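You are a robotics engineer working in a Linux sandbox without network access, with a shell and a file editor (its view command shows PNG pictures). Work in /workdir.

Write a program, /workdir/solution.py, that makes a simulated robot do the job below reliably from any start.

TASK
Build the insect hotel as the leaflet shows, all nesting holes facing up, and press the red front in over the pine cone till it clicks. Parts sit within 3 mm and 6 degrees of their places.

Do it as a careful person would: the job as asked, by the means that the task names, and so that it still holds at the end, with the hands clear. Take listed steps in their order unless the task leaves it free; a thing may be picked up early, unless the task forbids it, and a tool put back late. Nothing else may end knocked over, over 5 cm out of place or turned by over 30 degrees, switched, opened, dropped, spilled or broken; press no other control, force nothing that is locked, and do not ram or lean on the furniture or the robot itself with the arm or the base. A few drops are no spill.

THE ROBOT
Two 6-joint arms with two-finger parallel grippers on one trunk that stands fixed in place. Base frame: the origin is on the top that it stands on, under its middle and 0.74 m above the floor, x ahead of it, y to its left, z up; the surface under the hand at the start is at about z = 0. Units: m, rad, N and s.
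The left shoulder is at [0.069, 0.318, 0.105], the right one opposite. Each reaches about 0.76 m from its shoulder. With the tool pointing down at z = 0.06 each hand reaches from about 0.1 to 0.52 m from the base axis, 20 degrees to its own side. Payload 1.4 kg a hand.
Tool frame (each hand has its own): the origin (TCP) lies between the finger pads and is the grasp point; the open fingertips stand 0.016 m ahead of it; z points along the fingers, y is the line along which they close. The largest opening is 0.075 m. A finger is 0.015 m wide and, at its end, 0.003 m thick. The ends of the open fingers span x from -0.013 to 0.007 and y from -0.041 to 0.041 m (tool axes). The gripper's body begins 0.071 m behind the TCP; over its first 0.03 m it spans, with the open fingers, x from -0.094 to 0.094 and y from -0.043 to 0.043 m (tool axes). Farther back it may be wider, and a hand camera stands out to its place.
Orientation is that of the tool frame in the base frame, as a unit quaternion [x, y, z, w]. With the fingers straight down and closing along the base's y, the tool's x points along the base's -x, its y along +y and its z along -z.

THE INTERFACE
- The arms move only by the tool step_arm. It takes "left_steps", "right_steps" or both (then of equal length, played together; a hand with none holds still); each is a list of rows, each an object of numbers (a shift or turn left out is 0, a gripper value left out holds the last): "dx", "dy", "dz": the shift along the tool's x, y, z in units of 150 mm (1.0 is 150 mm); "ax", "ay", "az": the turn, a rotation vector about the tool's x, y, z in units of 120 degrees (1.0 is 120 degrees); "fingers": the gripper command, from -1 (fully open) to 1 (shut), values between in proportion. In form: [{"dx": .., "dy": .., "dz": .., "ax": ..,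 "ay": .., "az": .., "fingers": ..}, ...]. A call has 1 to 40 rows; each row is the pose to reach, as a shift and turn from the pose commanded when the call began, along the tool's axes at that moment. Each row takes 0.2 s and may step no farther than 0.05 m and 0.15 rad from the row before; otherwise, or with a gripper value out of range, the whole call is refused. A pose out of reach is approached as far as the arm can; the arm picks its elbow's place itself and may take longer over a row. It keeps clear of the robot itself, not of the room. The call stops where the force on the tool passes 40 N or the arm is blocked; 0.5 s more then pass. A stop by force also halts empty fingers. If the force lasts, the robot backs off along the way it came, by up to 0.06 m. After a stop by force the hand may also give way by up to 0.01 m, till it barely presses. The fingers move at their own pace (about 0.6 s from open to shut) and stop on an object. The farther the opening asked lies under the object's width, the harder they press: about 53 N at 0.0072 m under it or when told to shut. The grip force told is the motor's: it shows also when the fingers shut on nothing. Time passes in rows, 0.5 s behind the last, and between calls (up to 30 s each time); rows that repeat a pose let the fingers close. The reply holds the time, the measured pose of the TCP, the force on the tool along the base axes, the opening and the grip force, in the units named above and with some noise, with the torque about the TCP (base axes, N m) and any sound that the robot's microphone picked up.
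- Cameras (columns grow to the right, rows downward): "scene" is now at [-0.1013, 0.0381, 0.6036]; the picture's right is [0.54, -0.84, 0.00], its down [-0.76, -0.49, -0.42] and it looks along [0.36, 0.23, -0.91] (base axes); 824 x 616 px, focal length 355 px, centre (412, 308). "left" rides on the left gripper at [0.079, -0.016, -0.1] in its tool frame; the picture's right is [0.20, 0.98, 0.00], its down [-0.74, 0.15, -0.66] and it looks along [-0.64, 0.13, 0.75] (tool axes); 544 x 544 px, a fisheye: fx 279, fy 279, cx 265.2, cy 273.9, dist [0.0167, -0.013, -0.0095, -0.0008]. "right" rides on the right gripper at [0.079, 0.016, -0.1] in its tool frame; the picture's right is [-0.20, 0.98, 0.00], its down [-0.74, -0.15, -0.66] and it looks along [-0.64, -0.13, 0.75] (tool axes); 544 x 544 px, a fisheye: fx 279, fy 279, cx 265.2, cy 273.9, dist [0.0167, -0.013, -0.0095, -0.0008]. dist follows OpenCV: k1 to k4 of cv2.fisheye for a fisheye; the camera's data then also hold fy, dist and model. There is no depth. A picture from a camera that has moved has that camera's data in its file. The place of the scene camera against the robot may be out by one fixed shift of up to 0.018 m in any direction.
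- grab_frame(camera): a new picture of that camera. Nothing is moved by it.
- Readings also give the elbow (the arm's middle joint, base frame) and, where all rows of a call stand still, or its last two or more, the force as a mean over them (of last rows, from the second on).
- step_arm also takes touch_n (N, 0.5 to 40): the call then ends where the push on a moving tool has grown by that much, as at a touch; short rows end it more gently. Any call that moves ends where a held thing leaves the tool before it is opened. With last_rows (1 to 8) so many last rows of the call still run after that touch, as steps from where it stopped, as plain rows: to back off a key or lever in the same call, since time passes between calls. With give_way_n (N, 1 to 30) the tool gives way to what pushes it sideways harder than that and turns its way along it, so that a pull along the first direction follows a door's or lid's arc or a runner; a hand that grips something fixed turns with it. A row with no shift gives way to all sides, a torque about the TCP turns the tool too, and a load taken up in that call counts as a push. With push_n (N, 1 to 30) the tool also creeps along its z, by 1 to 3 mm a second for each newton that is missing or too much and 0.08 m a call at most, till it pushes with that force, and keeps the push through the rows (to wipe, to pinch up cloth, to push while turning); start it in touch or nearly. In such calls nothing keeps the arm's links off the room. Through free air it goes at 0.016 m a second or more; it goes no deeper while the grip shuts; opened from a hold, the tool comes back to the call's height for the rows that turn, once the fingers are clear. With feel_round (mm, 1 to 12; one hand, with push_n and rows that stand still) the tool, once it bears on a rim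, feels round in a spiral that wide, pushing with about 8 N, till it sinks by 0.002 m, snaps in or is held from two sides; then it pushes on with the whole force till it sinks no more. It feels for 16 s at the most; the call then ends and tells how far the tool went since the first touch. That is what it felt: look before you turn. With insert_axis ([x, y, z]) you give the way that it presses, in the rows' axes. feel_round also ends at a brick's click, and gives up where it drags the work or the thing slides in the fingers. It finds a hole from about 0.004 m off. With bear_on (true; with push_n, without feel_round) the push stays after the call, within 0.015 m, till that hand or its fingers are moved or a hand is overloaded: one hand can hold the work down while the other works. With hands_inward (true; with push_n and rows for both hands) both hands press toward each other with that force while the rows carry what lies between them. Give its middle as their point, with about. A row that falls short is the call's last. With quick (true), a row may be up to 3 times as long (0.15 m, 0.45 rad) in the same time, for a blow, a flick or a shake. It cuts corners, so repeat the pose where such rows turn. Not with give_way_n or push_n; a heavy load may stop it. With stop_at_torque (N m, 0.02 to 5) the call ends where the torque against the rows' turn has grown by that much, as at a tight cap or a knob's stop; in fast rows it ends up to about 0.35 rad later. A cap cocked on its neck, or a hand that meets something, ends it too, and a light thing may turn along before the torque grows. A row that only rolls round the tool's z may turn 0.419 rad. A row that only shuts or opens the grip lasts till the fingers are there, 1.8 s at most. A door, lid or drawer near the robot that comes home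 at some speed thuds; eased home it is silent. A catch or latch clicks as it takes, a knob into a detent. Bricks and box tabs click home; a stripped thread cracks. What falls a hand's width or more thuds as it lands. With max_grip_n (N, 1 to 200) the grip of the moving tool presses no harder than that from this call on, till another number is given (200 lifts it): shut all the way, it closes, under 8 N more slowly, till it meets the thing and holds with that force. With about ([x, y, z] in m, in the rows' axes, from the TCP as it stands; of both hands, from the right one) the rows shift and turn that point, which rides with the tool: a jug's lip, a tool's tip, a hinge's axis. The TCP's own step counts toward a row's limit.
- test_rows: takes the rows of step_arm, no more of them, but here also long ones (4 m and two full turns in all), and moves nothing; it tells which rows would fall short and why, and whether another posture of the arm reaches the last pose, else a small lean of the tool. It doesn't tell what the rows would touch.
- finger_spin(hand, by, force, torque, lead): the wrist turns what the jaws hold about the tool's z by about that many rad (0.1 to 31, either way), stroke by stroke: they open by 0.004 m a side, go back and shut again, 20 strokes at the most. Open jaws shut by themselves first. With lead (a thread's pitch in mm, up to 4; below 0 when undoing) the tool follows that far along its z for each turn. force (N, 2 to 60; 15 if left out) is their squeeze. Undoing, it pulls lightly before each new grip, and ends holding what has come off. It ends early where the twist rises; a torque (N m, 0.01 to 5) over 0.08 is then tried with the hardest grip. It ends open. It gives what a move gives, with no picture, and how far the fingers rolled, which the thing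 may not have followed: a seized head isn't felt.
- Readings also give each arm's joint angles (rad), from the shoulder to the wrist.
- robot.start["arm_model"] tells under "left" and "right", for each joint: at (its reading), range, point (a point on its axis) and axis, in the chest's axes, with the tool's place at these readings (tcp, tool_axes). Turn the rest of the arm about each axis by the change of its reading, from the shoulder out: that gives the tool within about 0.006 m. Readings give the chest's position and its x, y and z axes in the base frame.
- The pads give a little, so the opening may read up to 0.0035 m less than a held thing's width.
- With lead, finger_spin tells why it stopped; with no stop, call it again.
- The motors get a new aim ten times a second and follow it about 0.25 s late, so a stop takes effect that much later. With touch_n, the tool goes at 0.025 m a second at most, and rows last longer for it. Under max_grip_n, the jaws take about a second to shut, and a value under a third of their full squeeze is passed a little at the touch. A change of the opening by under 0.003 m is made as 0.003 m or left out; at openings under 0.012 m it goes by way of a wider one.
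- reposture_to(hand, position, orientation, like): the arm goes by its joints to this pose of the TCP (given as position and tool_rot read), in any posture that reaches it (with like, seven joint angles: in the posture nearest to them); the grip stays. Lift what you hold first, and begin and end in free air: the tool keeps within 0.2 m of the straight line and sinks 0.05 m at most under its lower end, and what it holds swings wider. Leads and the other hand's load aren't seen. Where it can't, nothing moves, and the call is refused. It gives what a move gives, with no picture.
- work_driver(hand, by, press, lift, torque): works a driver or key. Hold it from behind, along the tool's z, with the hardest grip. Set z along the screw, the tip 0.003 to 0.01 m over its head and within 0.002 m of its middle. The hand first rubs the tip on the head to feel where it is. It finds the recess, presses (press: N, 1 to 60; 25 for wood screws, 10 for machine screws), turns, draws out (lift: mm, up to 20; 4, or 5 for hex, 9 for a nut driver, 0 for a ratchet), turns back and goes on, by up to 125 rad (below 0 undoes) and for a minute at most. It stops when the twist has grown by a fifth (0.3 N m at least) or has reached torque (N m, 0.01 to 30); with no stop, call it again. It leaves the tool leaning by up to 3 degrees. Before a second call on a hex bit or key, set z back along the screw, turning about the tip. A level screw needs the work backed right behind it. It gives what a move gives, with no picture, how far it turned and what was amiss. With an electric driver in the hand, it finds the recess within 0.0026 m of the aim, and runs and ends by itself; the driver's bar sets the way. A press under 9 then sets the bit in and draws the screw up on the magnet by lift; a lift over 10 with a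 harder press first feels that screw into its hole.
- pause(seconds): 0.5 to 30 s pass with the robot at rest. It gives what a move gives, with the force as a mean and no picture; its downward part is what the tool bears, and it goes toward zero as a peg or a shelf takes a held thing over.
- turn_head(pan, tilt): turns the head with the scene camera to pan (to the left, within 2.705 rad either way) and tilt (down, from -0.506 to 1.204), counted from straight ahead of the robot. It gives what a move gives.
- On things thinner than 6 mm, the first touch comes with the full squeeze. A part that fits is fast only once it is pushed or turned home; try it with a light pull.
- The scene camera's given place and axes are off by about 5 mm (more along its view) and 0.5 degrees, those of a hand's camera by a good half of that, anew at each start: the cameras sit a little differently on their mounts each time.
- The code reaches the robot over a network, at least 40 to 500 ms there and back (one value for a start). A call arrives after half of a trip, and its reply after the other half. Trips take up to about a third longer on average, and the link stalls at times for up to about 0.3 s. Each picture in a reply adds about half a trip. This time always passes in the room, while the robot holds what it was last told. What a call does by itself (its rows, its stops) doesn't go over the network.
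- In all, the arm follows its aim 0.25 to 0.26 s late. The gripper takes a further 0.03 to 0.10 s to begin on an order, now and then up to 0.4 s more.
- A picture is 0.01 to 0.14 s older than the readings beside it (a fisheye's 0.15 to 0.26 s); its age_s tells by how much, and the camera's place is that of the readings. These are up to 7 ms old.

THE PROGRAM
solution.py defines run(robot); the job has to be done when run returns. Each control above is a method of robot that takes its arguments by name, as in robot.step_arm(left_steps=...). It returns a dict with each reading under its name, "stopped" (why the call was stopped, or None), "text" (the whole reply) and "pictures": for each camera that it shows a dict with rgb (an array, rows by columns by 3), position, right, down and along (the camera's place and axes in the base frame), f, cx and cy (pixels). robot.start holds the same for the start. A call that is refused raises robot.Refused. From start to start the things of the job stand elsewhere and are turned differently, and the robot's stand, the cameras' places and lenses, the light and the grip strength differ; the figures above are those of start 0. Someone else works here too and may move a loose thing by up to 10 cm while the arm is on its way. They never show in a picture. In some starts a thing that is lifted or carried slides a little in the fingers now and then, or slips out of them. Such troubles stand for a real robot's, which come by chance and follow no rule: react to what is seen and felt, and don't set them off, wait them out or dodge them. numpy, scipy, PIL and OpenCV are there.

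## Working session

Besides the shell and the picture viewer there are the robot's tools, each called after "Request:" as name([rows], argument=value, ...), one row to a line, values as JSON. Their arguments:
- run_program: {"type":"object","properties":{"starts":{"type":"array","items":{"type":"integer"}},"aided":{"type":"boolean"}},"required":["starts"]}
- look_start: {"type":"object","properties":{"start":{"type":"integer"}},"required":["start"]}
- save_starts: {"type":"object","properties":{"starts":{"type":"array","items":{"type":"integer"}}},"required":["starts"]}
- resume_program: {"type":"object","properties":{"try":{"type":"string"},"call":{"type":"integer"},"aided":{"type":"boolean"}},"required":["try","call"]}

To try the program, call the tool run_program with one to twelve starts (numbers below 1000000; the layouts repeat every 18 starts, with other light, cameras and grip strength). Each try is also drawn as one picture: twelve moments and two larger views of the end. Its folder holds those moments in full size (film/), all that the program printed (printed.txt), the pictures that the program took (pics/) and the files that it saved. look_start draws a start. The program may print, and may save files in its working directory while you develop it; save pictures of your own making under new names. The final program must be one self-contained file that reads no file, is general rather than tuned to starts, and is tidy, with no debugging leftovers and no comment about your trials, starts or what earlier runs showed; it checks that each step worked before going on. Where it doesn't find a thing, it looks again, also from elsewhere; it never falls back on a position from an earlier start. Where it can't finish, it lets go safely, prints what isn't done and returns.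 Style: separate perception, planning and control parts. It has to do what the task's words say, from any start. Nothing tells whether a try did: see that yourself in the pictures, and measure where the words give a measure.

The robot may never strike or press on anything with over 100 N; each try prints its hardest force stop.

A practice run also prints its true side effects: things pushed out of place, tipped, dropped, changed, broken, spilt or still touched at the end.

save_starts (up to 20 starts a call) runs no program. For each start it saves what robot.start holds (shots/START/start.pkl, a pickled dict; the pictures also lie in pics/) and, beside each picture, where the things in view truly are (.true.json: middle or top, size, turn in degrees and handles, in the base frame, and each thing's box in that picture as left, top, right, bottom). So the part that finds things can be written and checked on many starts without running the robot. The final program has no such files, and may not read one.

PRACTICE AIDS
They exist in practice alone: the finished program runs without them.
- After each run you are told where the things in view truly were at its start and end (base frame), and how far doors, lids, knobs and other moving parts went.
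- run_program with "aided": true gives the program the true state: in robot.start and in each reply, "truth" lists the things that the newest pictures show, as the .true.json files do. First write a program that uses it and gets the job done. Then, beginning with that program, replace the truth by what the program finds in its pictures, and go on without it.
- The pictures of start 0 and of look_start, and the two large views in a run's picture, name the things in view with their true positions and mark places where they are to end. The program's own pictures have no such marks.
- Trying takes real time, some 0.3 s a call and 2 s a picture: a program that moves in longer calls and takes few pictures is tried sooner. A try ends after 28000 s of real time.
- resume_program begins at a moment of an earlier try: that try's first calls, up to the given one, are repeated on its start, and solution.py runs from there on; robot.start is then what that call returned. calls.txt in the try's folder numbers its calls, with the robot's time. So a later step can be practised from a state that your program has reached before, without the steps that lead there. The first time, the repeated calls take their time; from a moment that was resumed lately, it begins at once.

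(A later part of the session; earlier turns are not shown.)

```bash
cd /workdir && cat src/d1_room.py src/c3_scene.py
```

```text
# =============================================================================
# Planning
# =============================================================================

class Mishap(Exception):
    """A step can't be done or didn't work."""


class Obstacles:
    """Height maps of all that stands on the table, each grown sideways by one of RADII (millimetres)."""

    RADII = (1, 4, 9, 14, 45)
    CORNER, SIZE = np.array([-450, -1000]), np.array([1400, 2000])

    def __init__(self, bodies):
        outlines = []
        for corners in bodies:
            cells = (corners[:, :2] / MM - self.CORNER).round().astype(np.int32)
            outlines.append((int(np.ceil(corners[:, 2].max() / MM - 0.2)), cv2.convexHull(cells)))
        self.maps = [np.zeros(self.SIZE[::-1], np.int16) for _ in self.RADII]
        for height, outline in sorted(outlines, key=lambda item: item[0]):
            for heights, radius in zip(self.maps, self.RADII):
                cv2.fillConvexPoly(heights, outline, height)
                cv2.polylines(heights, [outline], True, height, 2 * radius)

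    def height(self, points, level):
        cells = np.clip((points[..., :2] / MM - self.CORNER + 0.5).astype(np.int32), 0, self.SIZE - 1)
        return self.maps[level][cells[..., 1], cells[..., 0]] * MM

    def headroom(self, points, level):
        """How far each row of points can sink before it comes within that level's radius of something."""
        return (points[..., 2] - self.height(points, level)).min(axis=-1) - self.RADII[level] * MM


def surface_points(solids, spacing):
    """The solids' corners and further points all over them."""
    shares = np.array([(i, j, 16 - i - j) for i in range(17) for j in range(17 - i)]) / 16
    points = np.vstack([solid.corners for solid in solids]
                       + [shares @ solid.corners[face] for solid in solids for face in solid.hull.simplices])
    return points[np.unique((points / spacing).round(), axis=0, return_index=True)[1]]


FINGER_PROBES = [surface_points(finger_solids(20 * MM, FINGER_BULK[:2]), 5 * MM),
                 surface_points(finger_solids(20 * MM, FINGER_BULK[1:]), 13 * MM)]
BODY_PROBES = surface_points([PALM, CAMERA_BOX, CAMERA_BRACKET], 25 * MM)
HAND_PROBES = surface_points([PALM, CAMERA_BOX, CAMERA_BRACKET, *FINGER_RAIL.solids], 25 * MM)
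OWN_PROBES = MM * np.array([(7, y, z) for z in (16, -20, -56, -80, -100) for y in (-43, 0, 43)]
                           + [(x, y, z) for x in (-30, -65) for z in (-25, -56, -100) for y in (-43, 43)])


def leeway(arm, postures):
    """As the joints' margin, but also small where the hand or its camera comes near the arm's own upper link."""
    frames = arm.kinematics.frames(np.nan_to_num(postures))
    probes = np.vstack([OWN_PROBES, arm.model.mount[:3, 3] + [10 * MM, 0, 0]])
    points = apply(inverse(frames[..., 2, :, :]) @ frames[..., -1, :, :], probes)
    distances = np.linalg.norm(points - np.clip(points, [0, -12 * MM, -Kinematics.UPPER_ARM], [0, 12 * MM, 0]), axis=-1)
    distances[..., -1] -= 10 * MM
    return np.minimum(arm.kinematics.margin(postures), (distances.min(axis=-1) - 44 * MM) / 0.15)


def headroom(frames, openings, obstacles, generous=False):
    """For a stack of postures, how far the arm could sink before it comes too near to an obstacle."""
    tools, joints = frames[:, -1], frames[..., :3, 3]
    links = [joints[:, a] + share * (joints[:, b] - joints[:, a]) for a, b in ((1, 2), (2, 3), (3, 4))
             for share in (0.5, 0.75, 1)][2:]
    links += [joints[:, 4] + 55 * MM * side * frames[:, 4, :3, 0] for side in SIDES]
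    rooms = [obstacles.headroom(np.stack(links, axis=1), 4),
             obstacles.headroom(apply(tools, HAND_PROBES if generous else BODY_PROBES), 2 + generous)]
    outward = tools[:, None, :3, 1] * np.reshape(openings / 2 - 10 * MM, (-1, 1, 1))
    for level, probes in enumerate(FINGER_PROBES):
        rooms.append(obstacles.headroom(apply(tools, probes) + np.sign(probes[:, 1:2]) * outward, level + generous))
    return np.min(rooms, axis=0)


class Router:
    """Finds a way through free air for one arm, with what it holds, as a list of postures."""

    TIGHT, ROOMY, HIGH = 1, 2, 3

    def __init__(self, arm, obstacles):
        self.arm, self.obstacles = arm, obstacles
        self.load = arm.held and apply(arm.grip, surface_points(arm.held.kind.shape.solids, 10 * MM))

    def route(self, start, goal):
        """The shortest way that clears whatever part may stand on the table, or else a roomy one, or any."""
        firsts, lasts = ([end] + [via for via in self._raised(end) if self._grade(end, via, [end]) > 0][:4]
                         for end in (start, goal))
        detours = np.random.default_rng(0).uniform(np.minimum(start, goal) - [0.3, 0.6, 0.4, 0.2, 0.2, 0.3],
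                                                   np.maximum(start, goal) + [0.3, 0.0, 0.1, 0.2, 0.2, 0.3], (200, 6))
        detours = detours[leeway(self.arm, detours) > 0.1]
        detours = detours[self._headroom(self.arm.model.frames(detours), True) > 30 * MM][:20]
        grade = functools.lru_cache(None)(lambda first, second: self._grade(np.array(first), np.array(second), [start, goal]))
        for wanted, middles in ((self.HIGH, [[]]), (self.ROOMY, [[]]), (self.ROOMY, detours[:, None]),
                                (self.TIGHT, [[], *detours[:, None]])):
            ways = [list(dict.fromkeys(map(tuple, [start, first, *middle, last, goal])))
                    for first, middle, last in itertools.product(firsts, middles, lasts)]
            for way in sorted(ways, key=lambda way: np.abs(np.diff(way, axis=0)).max(axis=1).sum() + 0.05 * len(way)):
                if all(grade(*stretch) >= wanted for stretch in zip(way, way[1:])):
                    return np.array(way[1:] or way)
        raise Mishap("no free way for the arm")

    def _raised(self, posture):
        """Postures that have the tool higher up than this one."""
        tool, across = self.arm.model.tool(posture), np.array([np.sin(posture[0]), -np.cos(posture[0]), 0])
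        vias = []
        for height in (0.05, 0.11, 0.17):
            options = self.arm.model.angles(nudged(tool, [[0, 0, height, *(lean * across)] for lean in np.arange(0, 0.8, 0.1)]))
            vias += list(options[leeway(self.arm, options) > 0.04][:1])
        vias += [posture - change for change in ([0, 0.3, 0, 0, 0, 0], [0, 0.2, 0.3, -0.3, 0, 0], [0, 0.3, 0.4, 0, 0, 0])]
        return [via for via in vias if leeway(self.arm, via) > 0.02]

    def _headroom(self, frames, generous):
        room = headroom(frames, self.arm.opening, self.obstacles, generous)
        if self.load is not None:
            room = np.minimum(room, self.obstacles.headroom(apply(frames[:, -1], self.load), 3 if generous else 1))
        return room

    def _grade(self, first, second, ends):
        """How free a stretch is, or zero. Near the ends of the way it may be as tight as they are."""
        frames = self.arm.model.frames(np.linspace(first, second, 3 + int(np.abs(second - first).max() / 0.03)))
        ends = self.arm.model.frames(np.array(ends))
        if self._headroom(frames, False).min() < min(2 * MM, self._headroom(ends, False).min() - 0.5 * MM):
            return 0
        distance, angle = np.transpose([gap(frames[:, -1], end[-1]) for end in ends], (1, 0, 2))
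        frames = frames[(distance + 0.05 * angle).min(axis=0) > 85 * MM]
        if self._headroom(frames, True).min(initial=1) < 8 * MM:
            return self.TIGHT
        lowest = apply(frames[:, -1], FINGERTIPS if self.load is None else self.load)[..., 2].min(initial=1)
        return self.HIGH if lowest > 88 * MM else self.ROOMY


AHEAD, BESIDE_THE_FINGERS = [(-0.2, 0, 1)], [(-0.45, 0.6, 0.68), (-0.45, -0.6, 0.68)]


def viewpoints(arm, point, distances, obstacles, sights=AHEAD):
    """Free postures from which the hand's camera sees the point along one of the sights, and the camera's places."""
    random = np.random.default_rng(0)
    cameras = np.tile(np.eye(4), (12000 * len(sights), 1, 1))
    cameras[:, :3, :3] = Rotation.random(len(cameras), random_state=0).as_matrix()
    in_camera = np.repeat(unit(np.array(sights)) @ arm.model.mount[:3, :3], 12000, axis=0)
    sight = np.sum(cameras[:, :3, :3] * in_camera[:, None], axis=2)
    cameras[:, :3, 3] = point - sight * random.uniform(*distances, (len(cameras), 1))
    postures = arm.model.angles(cameras[sight[:, 2] < -0.35] @ inverse(arm.model.mount), 1)
    postures = postures[(leeway(arm, postures) > 0.12) & (np.abs(postures[:, 4]) < 1.0)]
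    frames = arm.model.frames(postures)
    free = headroom(frames, arm.opening, obstacles, True) > 25 * MM
    free &= apply(frames[:, -1], np.vstack([BODY_PROBES, PINCH[:3, 3]]))[..., 2].min(axis=1, initial=1) > 125 * MM
    return postures[free], (frames[free, -1] @ arm.model.mount)[:, :3, 3]


class Thing:
    """One part. `seat` is set once it sits in the hotel, `ends_known` once it is clear which end has the holes."""

    def __init__(self, kind, pose):
        self.kind, self.pose = kind, pose
        self.seat, self.troubles = None, 0
        self.ends_known = kind.marks is None

    def turn_right_way_round(self, views, others, lead=1.0):
        """Settles where the holes or the key are, if the views tell. Returns the verdict on each lookalike pose."""
        poses = self.pose @ self.kind.lookalikes
        verdicts = np.array([shows_marks(self.kind, pose, views, others) for pose in poses])
        best = right_way_round(verdicts, lead)
        if best is not None:
            views = best_views(views, self.kind.shape, poses[best], others)
            self.pose = Fit(self.kind.shape, poses[best], views, spread(2 * MM, 0.02), 6, others).pose
            self.ends_known = True
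        return verdicts

    @property
    def position(self):
        return self.pose[:3, 3]


class Scene:
    """All that is known about what stands where."""

    ROBOT = [box((-130, 30), (-32, 32), (0, 750)), turned_body([(60, 0), (60, 60)])]
    ROBOT += [turned_body([(radius, 0), (radius, top)], (60, y)) for y in (-300, 300) for radius, top in ((48, 140), (60, 70))]
    ROBOT += [box((22, 98), (y - 102, y + 102), (0, 12)) for y in (-300, 300)]

    def __init__(self, hotel):
        self.jig = self.hotel = hotel
        self.robot = np.eye(4)
        self.things = []

    def move_hotel(self, pose):
        for thing in self.things:
            if thing.seat:
                thing.pose = pose @ inverse(self.hotel) @ thing.pose
        self.hotel = pose

    def shapes(self, without=None):
        return [(HOTEL, self.hotel)] + [(thing.kind.shape, thing.pose) for thing in self.things if thing is not without]

    def bodies(self, without=None):
        """The corners of each convex body that an arm must keep off."""
        groups = [(self.ROBOT, self.robot), (TRAY.solids + BACKDROP, self.jig)]
        groups += [(shape.solids, pose) for shape, pose in self.shapes(without)]
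        return [apply(pose, solid.corners) for solids, pose in groups for solid in solids]

    def occupied(self, points, depth):
        """Which points lie this deep in something."""
        shapes = [(HOTEL_BULK, self.hotel), (TRAY, self.jig), *self.shapes()[1:]]
        return np.any([shape.distance(apply(inverse(pose), points)) < -depth for shape, pose in shapes], axis=0)

    def off_the_mat(self, points):
        """How far the points lie beside the mat; negative over it."""
        local, corners = apply(inverse(self.jig), points)[..., :2], TRAY.solids[0].corners[:, :2]
        return np.maximum(corners.min(axis=0) - local, local - corners.max(axis=0)).max(axis=-1)

    def ground(self, points):
        """The height of table, mat, rack or stands under these points."""
        local, heights = apply(inverse(self.jig), points)[..., :2], np.zeros(points.shape[:-1])
        for solid in TRAY.solids:
            low, high = solid.corners.min(axis=0), solid.corners.max(axis=0)
            heights[np.all((local > low[:2]) & (local < high[:2]), axis=-1)] = high[2]
        return heights

    def loose(self, kind=None):
        return [thing for thing in self.things if not thing.seat and kind in (None, thing.kind)]

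    def missing(self, kind):
        return sum(seat.kind is kind for seat in SEATS) - sum(thing.kind is kind for thing in self.things)


def grid(xs, ys, step):
    """Points at z = 0 that fill a rectangle."""
    return np.stack(np.meshgrid(np.arange(*xs, step), np.arange(*ys, step), [0.0]), axis=-1).reshape(-1, 3)


def table_colours(view, points):
    """The colours with which these points of the table show."""
    pixels = view.project(points[view.shows(points)]).astype(int)
    return view.rgb[pixels[:, 1], pixels[:, 0]].astype(float)


def white_of(colours):
    """The bare table's colour, from samples of which some lie in shadow or on other things."""
    colours = colours[colours.min(axis=1) >= np.percentile(colours.min(axis=1), 40)] + 1
    return np.median(colours / colours[:, 1:2], axis=0) * np.median(colours[:, 1])


def find_hotel(view):
    """The hotel's pose on the table as the scene camera shows it, or None."""
    view.white = white_of(table_colours(view, grid((0.05, 0.16), (-0.2, 0.2), 0.01)))
    places = grid((0.15, 0.55), (-0.5, 0.5), 0.01)
    inside = grid((-0.06, 0.1), (-0.08, 0.09), 0.02) + [0, 0, 0.045]
    wooden = has_colour(view.tints(places[:, None] + inside), HOTEL_COLOUR).mean(axis=1)
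    for _ in range(4):
        place = places[(wooden >= wooden.max() - 0.03) & (np.linalg.norm(places - places[wooden.argmax()], axis=1) < 0.08)]
        fit = search(HOTEL, make_pose(place.mean(axis=0)), [view], spread((0.02, 0.02, 0.01), (0.01, 0.01, 0.12)), tries=10)
        if fit.support > 0.5:
            return level_pose(*fit.pose[:2, 3], 0, yaw_of(fit.pose))
        wooden[np.linalg.norm(places - place.mean(axis=0), axis=1) < 0.1] = 0
    return None


def find_mount(views, opening, mount):
    """A hand camera's pose in the tool's axes, from where the fingers show in its views."""
    views = [copy.copy(view) for view in views]
    for view in views:
        view.pose, view.blockers = mount, [(FINGER_RAIL, np.eye(4), 0.0)]
    fingers = Shape(finger_solids(opening, FINGER_LOOKS), spacing=2 * MM)
    return inverse(search(fingers, np.eye(4), views, spread(3 * MM, 0.005), tries=4).pose) @ mount


def arm_blockers(arm, camera):
    """The parts of an arm, as things that stand in a camera's way."""
    frames, gripper = arm.model.frames(arm.angles), gripper_shape(round(arm.opening, 3))
    blockers = [(shape, frames[joint], 5 * MM) for joint, shape in ARM_LINKS]
    if camera == arm.hand:
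        return blockers + [(gripper, frames[-1], 1.5 * MM)]
    return blockers + [(gripper, frames[-1], 3 * MM), (CAMERA_MAST, frames[-1], 5 * MM)]
```

```bash
cd /workdir && cat src/c1_view.py && cat dev/hooks.py dev/plan.py && grep -n "^def \|^class \|    def " src/a_geometry.py
```

```text
# =============================================================================
# Perception
# =============================================================================

class View:
    """A picture with its lens, the camera's pose and the things known to stand in its way."""

    def __init__(self, picture):
        axes = np.array([picture["right"], picture["down"], picture["along"]], float).T
        self.pose = make_pose(picture["position"], Rotation.from_matrix(axes).as_matrix())
        self.rgb = np.asarray(picture["rgb"], np.uint8)
        self.focal = np.array([picture["f"], picture.get("fy", picture["f"])], float)
        self.centre = np.array([picture["cx"], picture["cy"]], float)
        self.fisheye = np.array(picture["dist"], float) if picture.get("model") == "fisheye" else None
        self.blockers = []
        self.white = np.full(3, 180.0)

    @functools.lru_cache(maxsize=8)
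    def channels(self):
        """Brightness and two colour differences."""
        red, green, blue = cv2.split(self.rgb.astype(np.float32))
        return cv2.merge([cv2.GaussianBlur(0.3 * red + 0.5 * green + 0.2 * blue, (0, 0), 0.6),
                          cv2.GaussianBlur(red - green, (0, 0), 0.9),
                          cv2.GaussianBlur(0.5 * (red + green) - blue, (0, 0), 0.9)])

    @functools.lru_cache(maxsize=8)
    def smoothed(self):
        return cv2.GaussianBlur(self.rgb, (0, 0), 1.0)

    def colours(self, points):
        """Red, green and blue where the points show, with the table taken as white."""
        pixels = np.clip(self.project(points).round().astype(int), 0, np.array(self.rgb.shape[1::-1]) - 1)
        return self.smoothed()[pixels[..., 1], pixels[..., 0]] / self.white

    def tints(self, points):
        return tints_of(self.colours(points))

    def for_edges_of(self, kind):
        """The view in which to fit such a part: for a scaly one, one that shows its silhouette only."""
        if not kind.scaly:
            return self
        view = copy.copy(self)
        mask = cv2.GaussianBlur(200.0 * has_colour(tints_of(self.smoothed() / self.white), kind.colour), (0, 0), 2)
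        view.rgb = np.dstack([mask.astype(np.uint8)] * 3)
        return view

    @property
    def eye(self):
        return self.pose[:3, 3]

    def project(self, points):
        local = (points - self.eye) @ self.pose[:3, :3]
        if self.fisheye is None:
            return self.centre + self.focal * local[..., :2] / np.maximum(local[..., 2:], 1e-3)
        radius = np.maximum(np.hypot(local[..., 0], local[..., 1]), 1e-9)
        angle = np.minimum(np.arctan2(radius, local[..., 2]), 1.4)
        bent = angle * np.polyval([*self.fisheye[::-1], 1.0], angle ** 2)
        return self.centre + self.focal * local[..., :2] * (bent / radius)[..., None]

    def contains(self, pixels, border=4):
        size = np.array(self.rgb.shape[1::-1])
        inside = np.all((pixels >= border) & (pixels < size - 1 - border), axis=-1)
        if self.fisheye is not None:
            inside &= np.linalg.norm(pixels - self.centre, axis=-1) < 1.07 * self.focal[0] - border
        return inside

    def shows(self, points, others=()):
        """Which points lie in the picture and not behind a blocker or another (shape, pose)."""
        shown = self.contains(self.project(points))
        for shape, pose, grown in [*self.blockers, *((shape, pose, 0.7 * MM) for shape, pose in others)]:
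            back = inverse(pose)
            eye = apply(back, self.eye)
            local = apply(back, points)
            near = shown & (np.linalg.norm(np.cross(eye, unit(local - eye)), axis=1) < shape.radius + grown)
            if near.any():
                shown[near] = ~shape.hides(local[near], eye, grown)
        return shown

    def outline(self, shape, pose, others=()):
        """The shape's visible edge samples: indices, points, pixels and normals in the picture."""
        chosen = shape.visible(apply(inverse(pose), self.eye))
        chosen = chosen[self.shows(apply(pose, shape.points[chosen]), others)]
        points = apply(pose, shape.points[chosen])
        pixels = self.project(points)
        along = self.project(points + 0.1 * MM * shape.tangents[chosen] @ pose[:3, :3].T) - pixels
        return chosen, points, pixels, unit(along)[:, ::-1] * [1, -1]

    def edge_strength(self, pixels, normals, reach):
        """The contrast across each edge sample at whole pixel steps from -reach to reach."""
        steps = np.arange(-reach - 0.5, reach + 1)[None, :, None]
        line = pixels[:, None] + steps * normals[:, None]
        along = (normals[:, ::-1] * [1, -1])[:, None]
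        profile = sum(sample(self.channels(), line + side * along) for side in (-1.5, 0, 1.5)) / 3
        return np.linalg.norm(np.diff(profile, axis=1), axis=2)

    @functools.lru_cache(maxsize=6)
    def edge_map(self, blur):
        """Where there are edges and how they run: their normals at the doubled angle, blurred."""
        dy, dx = np.gradient(self.channels(), axis=(0, 1))
        xx, yy, xy = (dx * dx).sum(axis=2), (dy * dy).sum(axis=2), (dx * dy).sum(axis=2)
        return cv2.GaussianBlur(np.dstack([xx - yy, 2 * xy]) / (xx + yy + 100.0)[..., None], (0, 0), blur)


def tints_of(colours):
    """Hue, saturation and value."""
    if not colours.size:
        return colours
    return cv2.cvtColor(colours.astype(np.float32).reshape(1, -1, 3), cv2.COLOR_RGB2HSV).reshape(colours.shape)


def has_colour(tints, colour):
    lowest, highest, palest = colour
    return ((tints[..., 0] - lowest) % 360 <= highest - lowest) & (tints[..., 1] >= palest) & (tints[..., 2] > 0.05)


def likeness(tints, colour):
    """One for the colour itself, zero for the grey of table and mat, and a share for what may be any part."""
    return np.where(has_colour(tints, colour), 1.0, 0.4 * has_colour(tints, ANY_PART))


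def sample(image, pixels):
    """The image's values at a two-dimensional array of pixels."""
    return cv2.remap(image, pixels.astype(np.float32), None, cv2.INTER_LINEAR, borderMode=cv2.BORDER_REPLICATE)


class EdgeMatches:
    """The edges that a picture shows near the outline of a shape."""

    FAINTEST = 2.0

    def __init__(self, view, shape, pose, reach, others=()):
        self.view = view
        self.chosen, points, self.pixels, self.normals = view.outline(shape, pose, others)
        self.local = shape.points[self.chosen]
        sight = apply(inverse(pose), view.eye) - self.local
        crease = np.sum(sight * shape.first[self.chosen], axis=1) * np.sum(sight * shape.second[self.chosen], axis=1) > 0
        self.worth = np.where(shape.on_hole[self.chosen], 0.05, np.where(crease, 0.35, 1.0))
        if not len(points):
            return
        strength = view.edge_strength(self.pixels, self.normals, reach + 1)
        before, here, after = strength[:, :-2], strength[:, 1:-1], strength[:, 2:]
        peak = (here >= before) & (here > after) & (here > self.FAINTEST)
        fraction = 0.5 * (after - before) / np.maximum(2 * here - before - after, 1e-6)
        self.offsets = np.arange(-reach, reach + 1) + np.where(peak, fraction, 0.0)
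        self.salience = peak * here ** 2 / (here ** 2 + 25.0) * np.sqrt(here / strength.max(axis=1, keepdims=True).clip(1e-6))
        moved = view.project(points[:, None] + 0.1 * MM * np.eye(3)) - self.pixels[:, None]
        self.pull = np.sum(moved * self.normals[:, None], axis=2) / (0.1 * MM)

    def residuals(self, pose, tolerance):
        """For each sample the way to its likeliest edge (pixels), that edge's weight, and the Jacobian."""
        points = apply(pose, self.local)
        moved = np.sum((self.view.project(points) - self.pixels) * self.normals, axis=1)
        gaps = self.offsets - moved[:, None]
        weights = self.salience / (1 + (gaps / tolerance) ** 2) ** 2
        best = np.arange(len(gaps)), weights.argmax(axis=1)
        return gaps[best], weights[best], np.hstack([self.pull, np.cross(points - pose[:3, 3], self.pull)])


class Fit:
    """A shape's pose, fitted to the edges in some views.

    `prior` is the information that ties it to `expected`. `support` is the share of the outline
    that the pictures confirm, `count` the number of samples in view, `information` what they tell.
    """

    NOISE = 0.8

    def __init__(self, shape, pose, views, prior, reach=6, others=(), expected=None):
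        expected = pose if expected is None else expected
        self.pose, self.support, self.count, self.information = pose, 0.0, 0, np.zeros((6, 6))
        for reach in [step for step in (24, 12, 6, 3) if step <= reach] + [2]:
            matches = [EdgeMatches(view, shape, self.pose, reach, others) for view in views]
            matches = [match for match in matches if len(match.chosen)]
            if not matches:
                self.support, self.count = 0.0, 0
                return
            for tolerance in reach * np.array([0.8, 0.6, 0.45, 0.45]):
                gaps, weights, jacobian = self._stack(matches, tolerance)
                weighted = jacobian.T * weights / (self.NOISE * max(1.0, reach / 3)) ** 2
                self.information = weighted @ jacobian
                pull = weighted @ gaps - prior @ difference(self.pose, expected)
                self.pose = nudged(self.pose, np.linalg.solve(self.information + prior, pull))
        weights = self._stack(matches, 1.8)[1]
        self.support, self.count = np.average(weights, weights=np.concatenate([m.worth for m in matches])), len(weights)

    def _stack(self, matches, tolerance):
        return [np.concatenate(column) for column in zip(*(m.residuals(self.pose, tolerance) for m in matches))]


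def edge_score(view, shape, poses, blur, others=()):
    """How well the picture's edges run along the shape's outline, for a stack of similar poses."""
    chosen, _, _, normals = view.outline(shape, poses[0], others)
    stride = 1 + len(chosen) // 150
    chosen, normals = chosen[::stride], normals[::stride]
    if len(chosen) < 8:
        return np.zeros(len(poses))
    points = shape.points[chosen] @ poses[:, :3, :3].transpose(0, 2, 1) + poses[:, None, :3, 3]
    doubled = np.stack([normals[:, 0] ** 2 - normals[:, 1] ** 2, 2 * normals[:, 0] * normals[:, 1]], axis=1)
    return np.sum(sample(view.edge_map(blur), view.project(points)) * doubled, axis=2).mean(axis=1)


def search(shape, pose, views, prior, others=(), tries=6, samples=4000):
    """The best fit among all poses that the prior allows."""
    changes = np.random.default_rng(0).multivariate_normal(np.zeros(6), np.linalg.inv(prior), samples)
    changes[0] = 0
    poses = nudged(pose, changes)
    scores = sum(edge_score(view, shape, poses, 4.0, others) for view in views)
    fits = [Fit(shape, start, views, prior, 12, others, pose) for start in poses[np.argsort(-scores)[:tries]]]
    return max(fits, key=lambda fit: fit.support)

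import pickle,time,os,traceback
_T0=time.time(); _S=dict(calls=0,views=[],truth={},last=None,n=0)
def _fmt(a):
    if isinstance(a,np.ndarray) and a.shape==(4,4):
        z=a[:3,2]; return '<%.1f %.1f %.1f yaw%.1f lean%.1f,%.1f%s>'%(*(a[:3,3]*1e3),np.degrees(yaw_of(a)),*np.degrees(np.arcsin(np.clip(z[:2],-1,1))),'' if z[2]>.3 else ' LYING' if z[2]>-.3 else ' DOWN')
    if isinstance(a,np.ndarray): return '['+' '.join(('%.1f' if abs(a).max(initial=0)>3.2 else '%.2f')%x for x in a.ravel())+']'
    return '%.3g'%a if isinstance(a,(float,np.floating)) else str(a)
def log(*a):
    with open('log.txt','a') as f: print('%4d %4.0f'%(_S['calls'],time.time()-_T0),*map(_fmt,a),file=f)
def trace_call(arm,n):
    r=arm.reply; x=[f'{k}: {v}' for k,v in r.items() if v and not k.startswith(('left_','right_','left joints','right joints','chest','head','time','text','truth','pictures','stops so far','stopped in'))]
    if x: log('  !',arm.hand,n,*x)
def keep_view(view,cam):
    view.n=_S['n']; _S['n']+=1; view.cam=cam; view.truth=_S['last'].get('truth'); view.call=_S['calls']; _S['views'].append(view); flush_views(18 if view.n<19 else 1)
def flush_views(keep=0):
    os.makedirs('views',exist_ok=True)
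    while len(_S['views'])>keep:
        v=_S['views'].pop(0); d=dict(v.__dict__); d['blockers']=[([s.corners for s in b[0].solids],b[1],b[2]) for b in v.blockers]; d['rgb']=cv2.imencode('.png',v.rgb)[1]; pickle.dump(d,open('views/%03d.pkl'%v.n,'wb'))
class _Rec:
    def __init__(s,r): s.r=r; s.start=r.start; s.Refused=r.Refused
    def __getattr__(s,n):
        def f(**k):
            _S['calls']+=1; r=getattr(s.r,n)(**k); _S['last']=r; return r
        return f
_run=run
def run(robot):
    try: _run(_Rec(robot))
    except BaseException: log(traceback.format_exc()); raise
    finally:
        import resource; flush_views(); log('end cpu',time.process_time(),'MB',resource.getrusage(0).ru_maxrss//1024)
_START=int(os.getcwd().split('start')[-1]) if 'start' in os.getcwd() else 0
_OFF={0:(.35,.25),1:(.4,.2),7:(.4,.2),13:(.4,.2),4:(.4,.1),8:(.4,.1),11:(.4,.1),12:(.4,.1),16:(.4,-.05),10:(.4,-.1),6:(.4,-.2)}.get(_START%18,(.4,0))
PICK={}
def chosen_seats(shop):
    _S['shop']=shop; return [SEATS[i] for i in PICK.get(_START,range(len(SEATS)))]
def true_state(thing):
    T=_S['last'].get('truth') or []; sc=_S['shop'].scene; k=thing.kind
    H=shift(_OFF[0]-.105,_OFF[1]+.02); mid=(k.shape.corners.min(0)+k.shape.corners.max(0))/2
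    p=apply(H@inverse(sc.jig)@thing.pose,mid); c=[t for t in T if t['name']==k.name or k is FRONT and t['name']=='gable front']
    if not c: return ''
    b=min(c,key=lambda t:np.linalg.norm(t['centre']-p)); h=[t for t in T if t['name']=='insect hotel case']
    return 'TRUE-believed %s tilt %s %s'%(_fmt((b['centre']-p)*1e3),b['tilt'],h and (_fmt((h[0]['centre']-H[:3,3])*1e3),h[0].get('turn',h[0].get('yaw'))))
def STEPWISE(seat): return False
exec(open('/workdir/dev/lib.py').read())
def pitch(l): return int(round(np.degrees(np.arccos(-(l.thing.pose@l.grasp)[2,2]))))
def why(shop,th):
    k=th.kind; P=Planner(shop.scene,shop.arms,shop.obstacles,k)
    print('   ',k.name,_fmt(th.pose),np.isfinite(P._table(th.pose[None],.008,th)).sum())
    tools=(th.pose@k.symmetries[:,None]@k.grasps).reshape(-1,4,4); W=np.tile(k.widths,len(k.symmetries))
    ok=(tools[:,2,2]<-.3)&(abs(tools[:,2,1])<.55); tools=tools[ok]; W=W[ok]
    for arm in shop.arms:
        q=arm.model.angles(tools); m=arm.kinematics.margin(q); q2=arm.model.angles(hovering(tools,apply(th.pose,k.shape.corners))); m2=arm.kinematics.margin(q2)
        ob=shop.obstacles(arm,th); F=arm.model.frames(np.nan_to_num(q)); h=headroom(F,np.minimum(W+.008,.075),ob); hb=ob.headroom(apply(tools,BODY_PROBES),2)
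        sco=np.minimum(np.minimum(m,m2)-.04,h*10)
        for i in np.argsort(-sco)[:1]:
            if sco[i]>-.4: print('      ',arm.hand,'q',q[i],'m %.2f %.2f h %.1f body %.1f'%(m[i],m2[i],h[i]*1e3,hb[i]*1e3),_fmt(tools[i]))
for s in map(int,sys.argv[1:]):
    shop=fake_shop(s); sc=shop.scene; t=time.process_time(); out=[]
    for seat in SEATS:
        o=seat.kind.name.split()[-1][:3]+':'
        for n in range(6):
            B=Builder(shop,None); leg=B.planner(seat.kind).toward(seat) or B.make_room(seat)
            if leg is None: o+='NONE'; th=sc.loose(seat.kind)[0]; why(shop,th); break
            th=leg.thing; o+=('' if th.kind is seat.kind else 'ASIDE-'+th.kind.name[-4:])+leg.arm.hand[0].upper()+str(pitch(leg))+('w' if leg.width>.06 else '')
            if leg.station is None: o+='/%d'%round(np.degrees(np.arccos(-leg.grasp[2,2]))) if th.pose[2,2]<.9 else ''; break
            th.pose=leg.station@leg.symmetry; o+='>' if th.pose[2,2]>.5 else '_'
        th.pose=sc.hotel@seat.pose; th.seat=seat; out.append(o)
    print(s,'%ds'%(time.process_time()-t),' '.join(out),flush=True)
28:def make_pose(position=(0, 0, 0), rotation=None):
36:def turn(axis, angle):
46:def shift(x=0.0, y=0.0, z=0.0):
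50:def level_pose(x, y, z, yaw):
54:def yaw_of(pose):
58:def inverse(pose):
62:def apply(pose, points):
68:def unit(vectors):
72:def nudged(pose, change):
81:def difference(pose, reference):
87:def gap(pose, reference):
93:def spread(position, angle, axes=None):
100:def carried(information, source, target):
107:def spread_out(points, first, count):
115:class Kinematics:
123:    def __init__(self, hand, start):
134:    def frames(self, angles, links=None):
142:    def tool(self, angles):
145:    def axes(self, frames):
148:    def torques(self, angles, point, force):
153:    def angles(self, tool):
174:    def margin(self, angles):
181:class Solid:
184:    def __init__(self, corners):
190:    def distance(self, points):
194:    def hides(self, points, eye, grown):
203:    def edges(self):
213:def prism(outline, bottom, top):
218:def box(xs, ys, zs):
223:def turned_body(profile, centre=(0, 0), sides=28):
230:class Shape:
236:    def __init__(self, solids, holes=(), spacing=3 * MM):
257:    def _stands_out(self, rows):
264:    def distance(self, points):
267:    def hides(self, points, eye, grown=0.0):
270:    def visible(self, eye):
```

```bash
cd /workdir && cat dev/seated.py && python3 dev/seated.py 015 && cat src/c4_finder.py
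```

```text
import glob,re,sys,collections,numpy as np
np.set_printoptions(precision=1,suppress=True,linewidth=200)
R=collections.defaultdict(list)
for run in sys.argv[1:]:
  for f in glob.glob(f'/workdir/runs/{int(run):03d}_start*/log.txt'):
    for l in open(f):
        m=re.search(r'SEATED ([a-z ]+) ([\d.]+) \[([^\]]*)\]',l)
        if m: R[m[1]].append([float(m[2]),*map(float,m[3].split())])
for k,v in R.items():
    v=np.array(v); print(k,len(v),'sup %.2f %.2f'%(v[:,0].min(),np.median(v[:,0])),'min',v[:,1:].min(0),'max',v[:,1:].max(0))
short divider 8 sup 0.68 0.83 min [  0.3  -1.7  -1.8 -59.9  -0.1  -1.2] max [ 0.6  1.1 -0.8 62.9 16.4  4.1]
long divider 8 sup 0.87 0.92 min [ -0.4  -0.6   0.1 -13.1  -8.5  -6.6] max [ 0.2  0.   1.2 -2.4 -1.4  0.3]
bamboo tube 61 sup 0.60 0.82 min [ -1.2  -1.3  -1.4 -25.9 -22.4  -4.2] max [  1.8   3.2   1.2 128.1  18.3   7.3]
drilled block 23 sup 0.57 0.76 min [ -0.9  -1.   -0.6 -15.9  -8.4 -13.5] max [ 1.2  1.1  1.5 13.2  7.9 10.7]
nesting brick 8 sup 0.80 0.85 min [ -1.3  -1.   -0.8  -2.7  -3.8 -13.3] max [ 0.1  0.9  0.1  2.9 13.5  7.8]
reed bundle 8 sup 0.60 0.62 min [ -1.4  -1.7  -3.2 -48.6   2.6  -3.8] max [ 0.9  1.8  0.6 48.3 40.4 12.7]
pine cone 7 sup 0.00 0.02 min [ -1.2  -1.2  -0.9  -0.3 -16.9  -3.3] max [1.7 0.7 2.3 8.5 6.  1. ]
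red front 7 sup 0.82 0.84 min [ -1.1  -0.3  -2.4 -30.8 -38.3  -5.1] max [ 2.   1.2  1.6 35.  -1.2 13. ]
roof board 14 sup 0.36 0.79 min [ -2.7  -0.7  -4.7 -43.4  -8.2 -10.2] max [ 0.6  2.4  3.9 14.2 24.1  6.5]


def best_views(views, shape, pose, others, count=4):
    """The views that show a shape best, from different sides."""
    points = apply(pose, shape.points[::1 + len(shape.points) // 20])
    sights = np.array([view.eye for view in views]) - pose[:3, 3]
    merits = np.array([view.shows(points, others).mean() ** 2 * view.focal[0] for view in views])
    merits *= (0.5 + unit(sights)[:, 2]) / np.linalg.norm(sights, axis=1)
    chosen = []
    while len(chosen) < count and merits.max() > 40:
        chosen.append(views[merits.argmax()])
        merits *= np.minimum(1, np.linalg.norm(unit(sights) - unit(sights[merits.argmax()]), axis=1) / 0.7)
    return chosen


def tints_within(kind, pose, views, others):
    """The tints that the views show where a part in this pose would be."""
    points = apply(pose, kind.inside)
    return np.vstack([view.tints(points[view.shows(points, others)]) for view in views])


def shows_marks(kind, pose, views, others):
    """Whether the holes or the key are where this pose has them: 1 or more if surely so, -1 or less if surely not."""
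    clear = []
    for view in views:
        sight = apply(inverse(pose), view.eye) - kind.marks[0].mean(axis=0)
        slant = unit(sight) @ kind.marked_face
        clearness = slant * view.focal[0] / np.linalg.norm(sight) * MM
        if slant > 0.4 and clearness > 0.5 and view.shows(apply(pose, kind.marks[0]), others).mean() > 0.45:
            clear.append((clearness, view))
    verdict = 0.0
    for clearness, view in sorted(clear, key=lambda item: -item[0])[:3]:
        fit = Fit(kind.shape, pose, [view], spread(3 * MM, 0.02), 6, others)
        dark, light = (view.colours(points[view.shows(points, others)])[:, 0]
                       for points in (apply(fit.pose, marks) for marks in kind.marks))
        if fit.support > 0.45 and len(dark) > 1 and len(light) > 2:
            contrast = 1 - np.median(dark) / max(np.percentile(light, 25), 1e-3)
            log("    marks", kind.name, pose, clearness, contrast)  # dev
            verdict += clearness * (2 if contrast > 0.45 else -min(clearness, 1) if contrast < 0.22 else 0)
    return verdict


def right_way_round(verdicts, lead=1.0):
    """Which of a part's lookalike poses these verdicts on its marks single out, or None."""
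    second, best = np.argsort(verdicts)[-2:]
    return best if verdicts[best] >= 1 or verdicts[second] <= -lead < verdicts[best] else None


class Finder:
    """Finds parts in a set of views: colours that agree from all sides propose places, edges confirm them."""

    CORNER, CELL, CELLS = np.array([-0.27, -0.62, 0.004]), np.array([0.007, 0.007, 0.012]), (80, 178, 8)
    RESTING, LEANING = spread((7 * MM, 7 * MM, 0.3 * MM), (0.005, 0.005, 0.1)), spread(6 * MM, 0.17)

    def __init__(self, scene, views):
        self.scene, self.views = scene, views
        self.points = apply(scene.jig, self.CORNER + self.CELL * np.indices(self.CELLS).reshape(3, -1).T)
        self.samples = []
        for view in views:
            cells = np.flatnonzero(np.linalg.norm(self.points - view.eye, axis=1) < (2 if view.fisheye is None else 0.42))
            cells = cells[view.shows(self.points[cells], [(HOTEL_BULK, scene.hotel)])]
            x, y, z = unit(view.eye - self.points[cells]).T
            sides = np.where(z > 0.9, 6, np.round(np.arctan2(y, x) * 3 / np.pi) % 6).astype(np.uint8)
            self.samples.append((sides, cells.astype(np.int32), view.tints(self.points[cells]).astype(np.float16)))

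    def _agreement(self, colour):
        """For each cell of the room, the share of the sides from which it shows this colour."""
        seen, matched = np.zeros((2, 7, len(self.points)), np.float32)
        for sides, cells, tints in self.samples:
            seen[sides, cells] += 1
            matched[sides, cells] += likeness(tints.astype(np.float32), colour)
        agreement = (matched / seen.clip(1)).sum(axis=0) / ((seen > 0).sum(axis=0) + 0.3)
        likely = np.flatnonzero(agreement > 0.3)
        agreement[likely[self.scene.occupied(self.points[likely], -2 * MM)]] = 0.2
        return agreement.reshape(self.CELLS)

    def _proposals(self, kind):
        """Poses at rest in which the part would fill cells of its colour, the best first."""
        agreement = self._agreement(kind.colour)

        def at(points):
            cells = (apply(inverse(self.scene.jig), points) - self.CORNER) / self.CELL
            return ndimage.map_coordinates(agreement, np.moveaxis(cells, -1, 0), order=1, mode="nearest")

        poses, scores = [], []
        around = apply(turn(2, np.arange(4) * np.pi / 2), [[kind.shape.radius / 5, 0, 0]])[:, 0]
        for rest in kind.rests:
            places = self.points[::self.CELLS[2]].copy()
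            places[:, 2] = self.scene.ground(places) - apply(rest, kind.shape.corners)[:, 2].min()
            places = places[at(places[:, None] + around).max(axis=1) > 0.47]
            for yaw in np.arange(0, kind.period(rest), min(15 * DEG, 7 * MM / kind.shape.radius)):
                poses.append(nudged(turn(2, yaw) @ rest, np.hstack([places, 0 * places])))
                scores.append(at(apply(poses[-1], kind.inside)).mean(axis=1))
        poses, scores = np.concatenate(poses), np.concatenate(scores)
        return poses[np.argsort(-scores)[:np.count_nonzero(scores > 0.42)]]

    def _examine(self, kind, poses):
        """The best fit that starts from any of these neighbouring proposals, and its merit."""
        others = self.scene.shapes()
        views = best_views(self.views, kind.shape, poses[0], others)
        if not views:
            return poses[0], 0.0
        edged = [view.for_edges_of(kind) for view in views]
        fits = []
        while len(poses) and len(fits) < 4:
            fits.append(search(kind.shape, poses[0], edged, self.RESTING, others, tries=1, samples=500))
            poses = poses[kind.mismatch(poses, poses[0]) > 16 * MM]
        fit = max(fits, key=lambda fit: fit.support)
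        uneven = np.ptp(self.scene.ground(apply(fit.pose, 1.3 * kind.shape.corners))) > 0
        if not kind.scaly and (fit.support < 0.75 if uneven else 0.35 < fit.support < 0.5):
            fits = [Fit(kind.shape, fit.pose, edged, self.LEANING, 12, others) for fit in fits]
            fits.append(search(kind.shape, max(fits, key=lambda fit: fit.support).pose, edged, self.LEANING, others, 2, 3000))
            fit = max([fit] + fits, key=lambda other: other.support + 0.06 * (other is fit))
        purity = likeness(tints_within(kind, fit.pose, views, others), kind.colour)
        solid = has_colour(tints_within(kind, fit.pose, self.views, others), ANY_PART)
        if not len(purity):
            return fit.pose, 0.0
        log("  examined", kind.name, fit.pose, fit.support, purity.mean(), solid.mean())  # dev
        merit = fit.support * min(1.0, purity.mean() / 0.65) * min(1.0, solid.mean() / 0.9)
        return fit.pose, merit * (1.0 if len(views) > 1 else 0.48)

    def _accept(self, kind, pose):
        """Takes a part into the scene, unless something else is known to be in its place."""
        if self.scene.missing(kind) and self.scene.occupied(apply(pose, kind.inside), 1 * MM).mean() < 0.1:
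            self.scene.things.append(Thing(kind, pose))

    def find(self, kind):
        """Adds to the scene what it finds of the missing parts of this kind. Returns places that deserve a closer look."""
        poses, doubtful = self._proposals(kind), []
        for _ in range(2 * self.scene.missing(kind) + 8):
            if not len(poses) or not self.scene.missing(kind):
                break
            near = np.linalg.norm(poses[:, :2, 3] - poses[0, :2, 3], axis=1) < 20 * MM
            pose, merit = self._examine(kind, poses[near])
            poses = poses[~near]
            if merit > 0.48:
                inside = kind.shape.distance(apply(inverse(pose) @ poses, kind.inside[:12])) < 4 * MM
                poses = poses[~inside.any(axis=1)]
            if merit > 0.6:
                self._accept(kind, pose)
            elif merit > 0.25:
                doubtful.append((merit, pose))
        doubtful.sort(key=lambda item: -item[0])
        for merit, pose in doubtful:
            if merit > 0.48:
                self._accept(kind, pose)
        return [pose[:3, 3] for merit, pose in doubtful if merit <= 0.48 and self.scene.missing(kind)]
```

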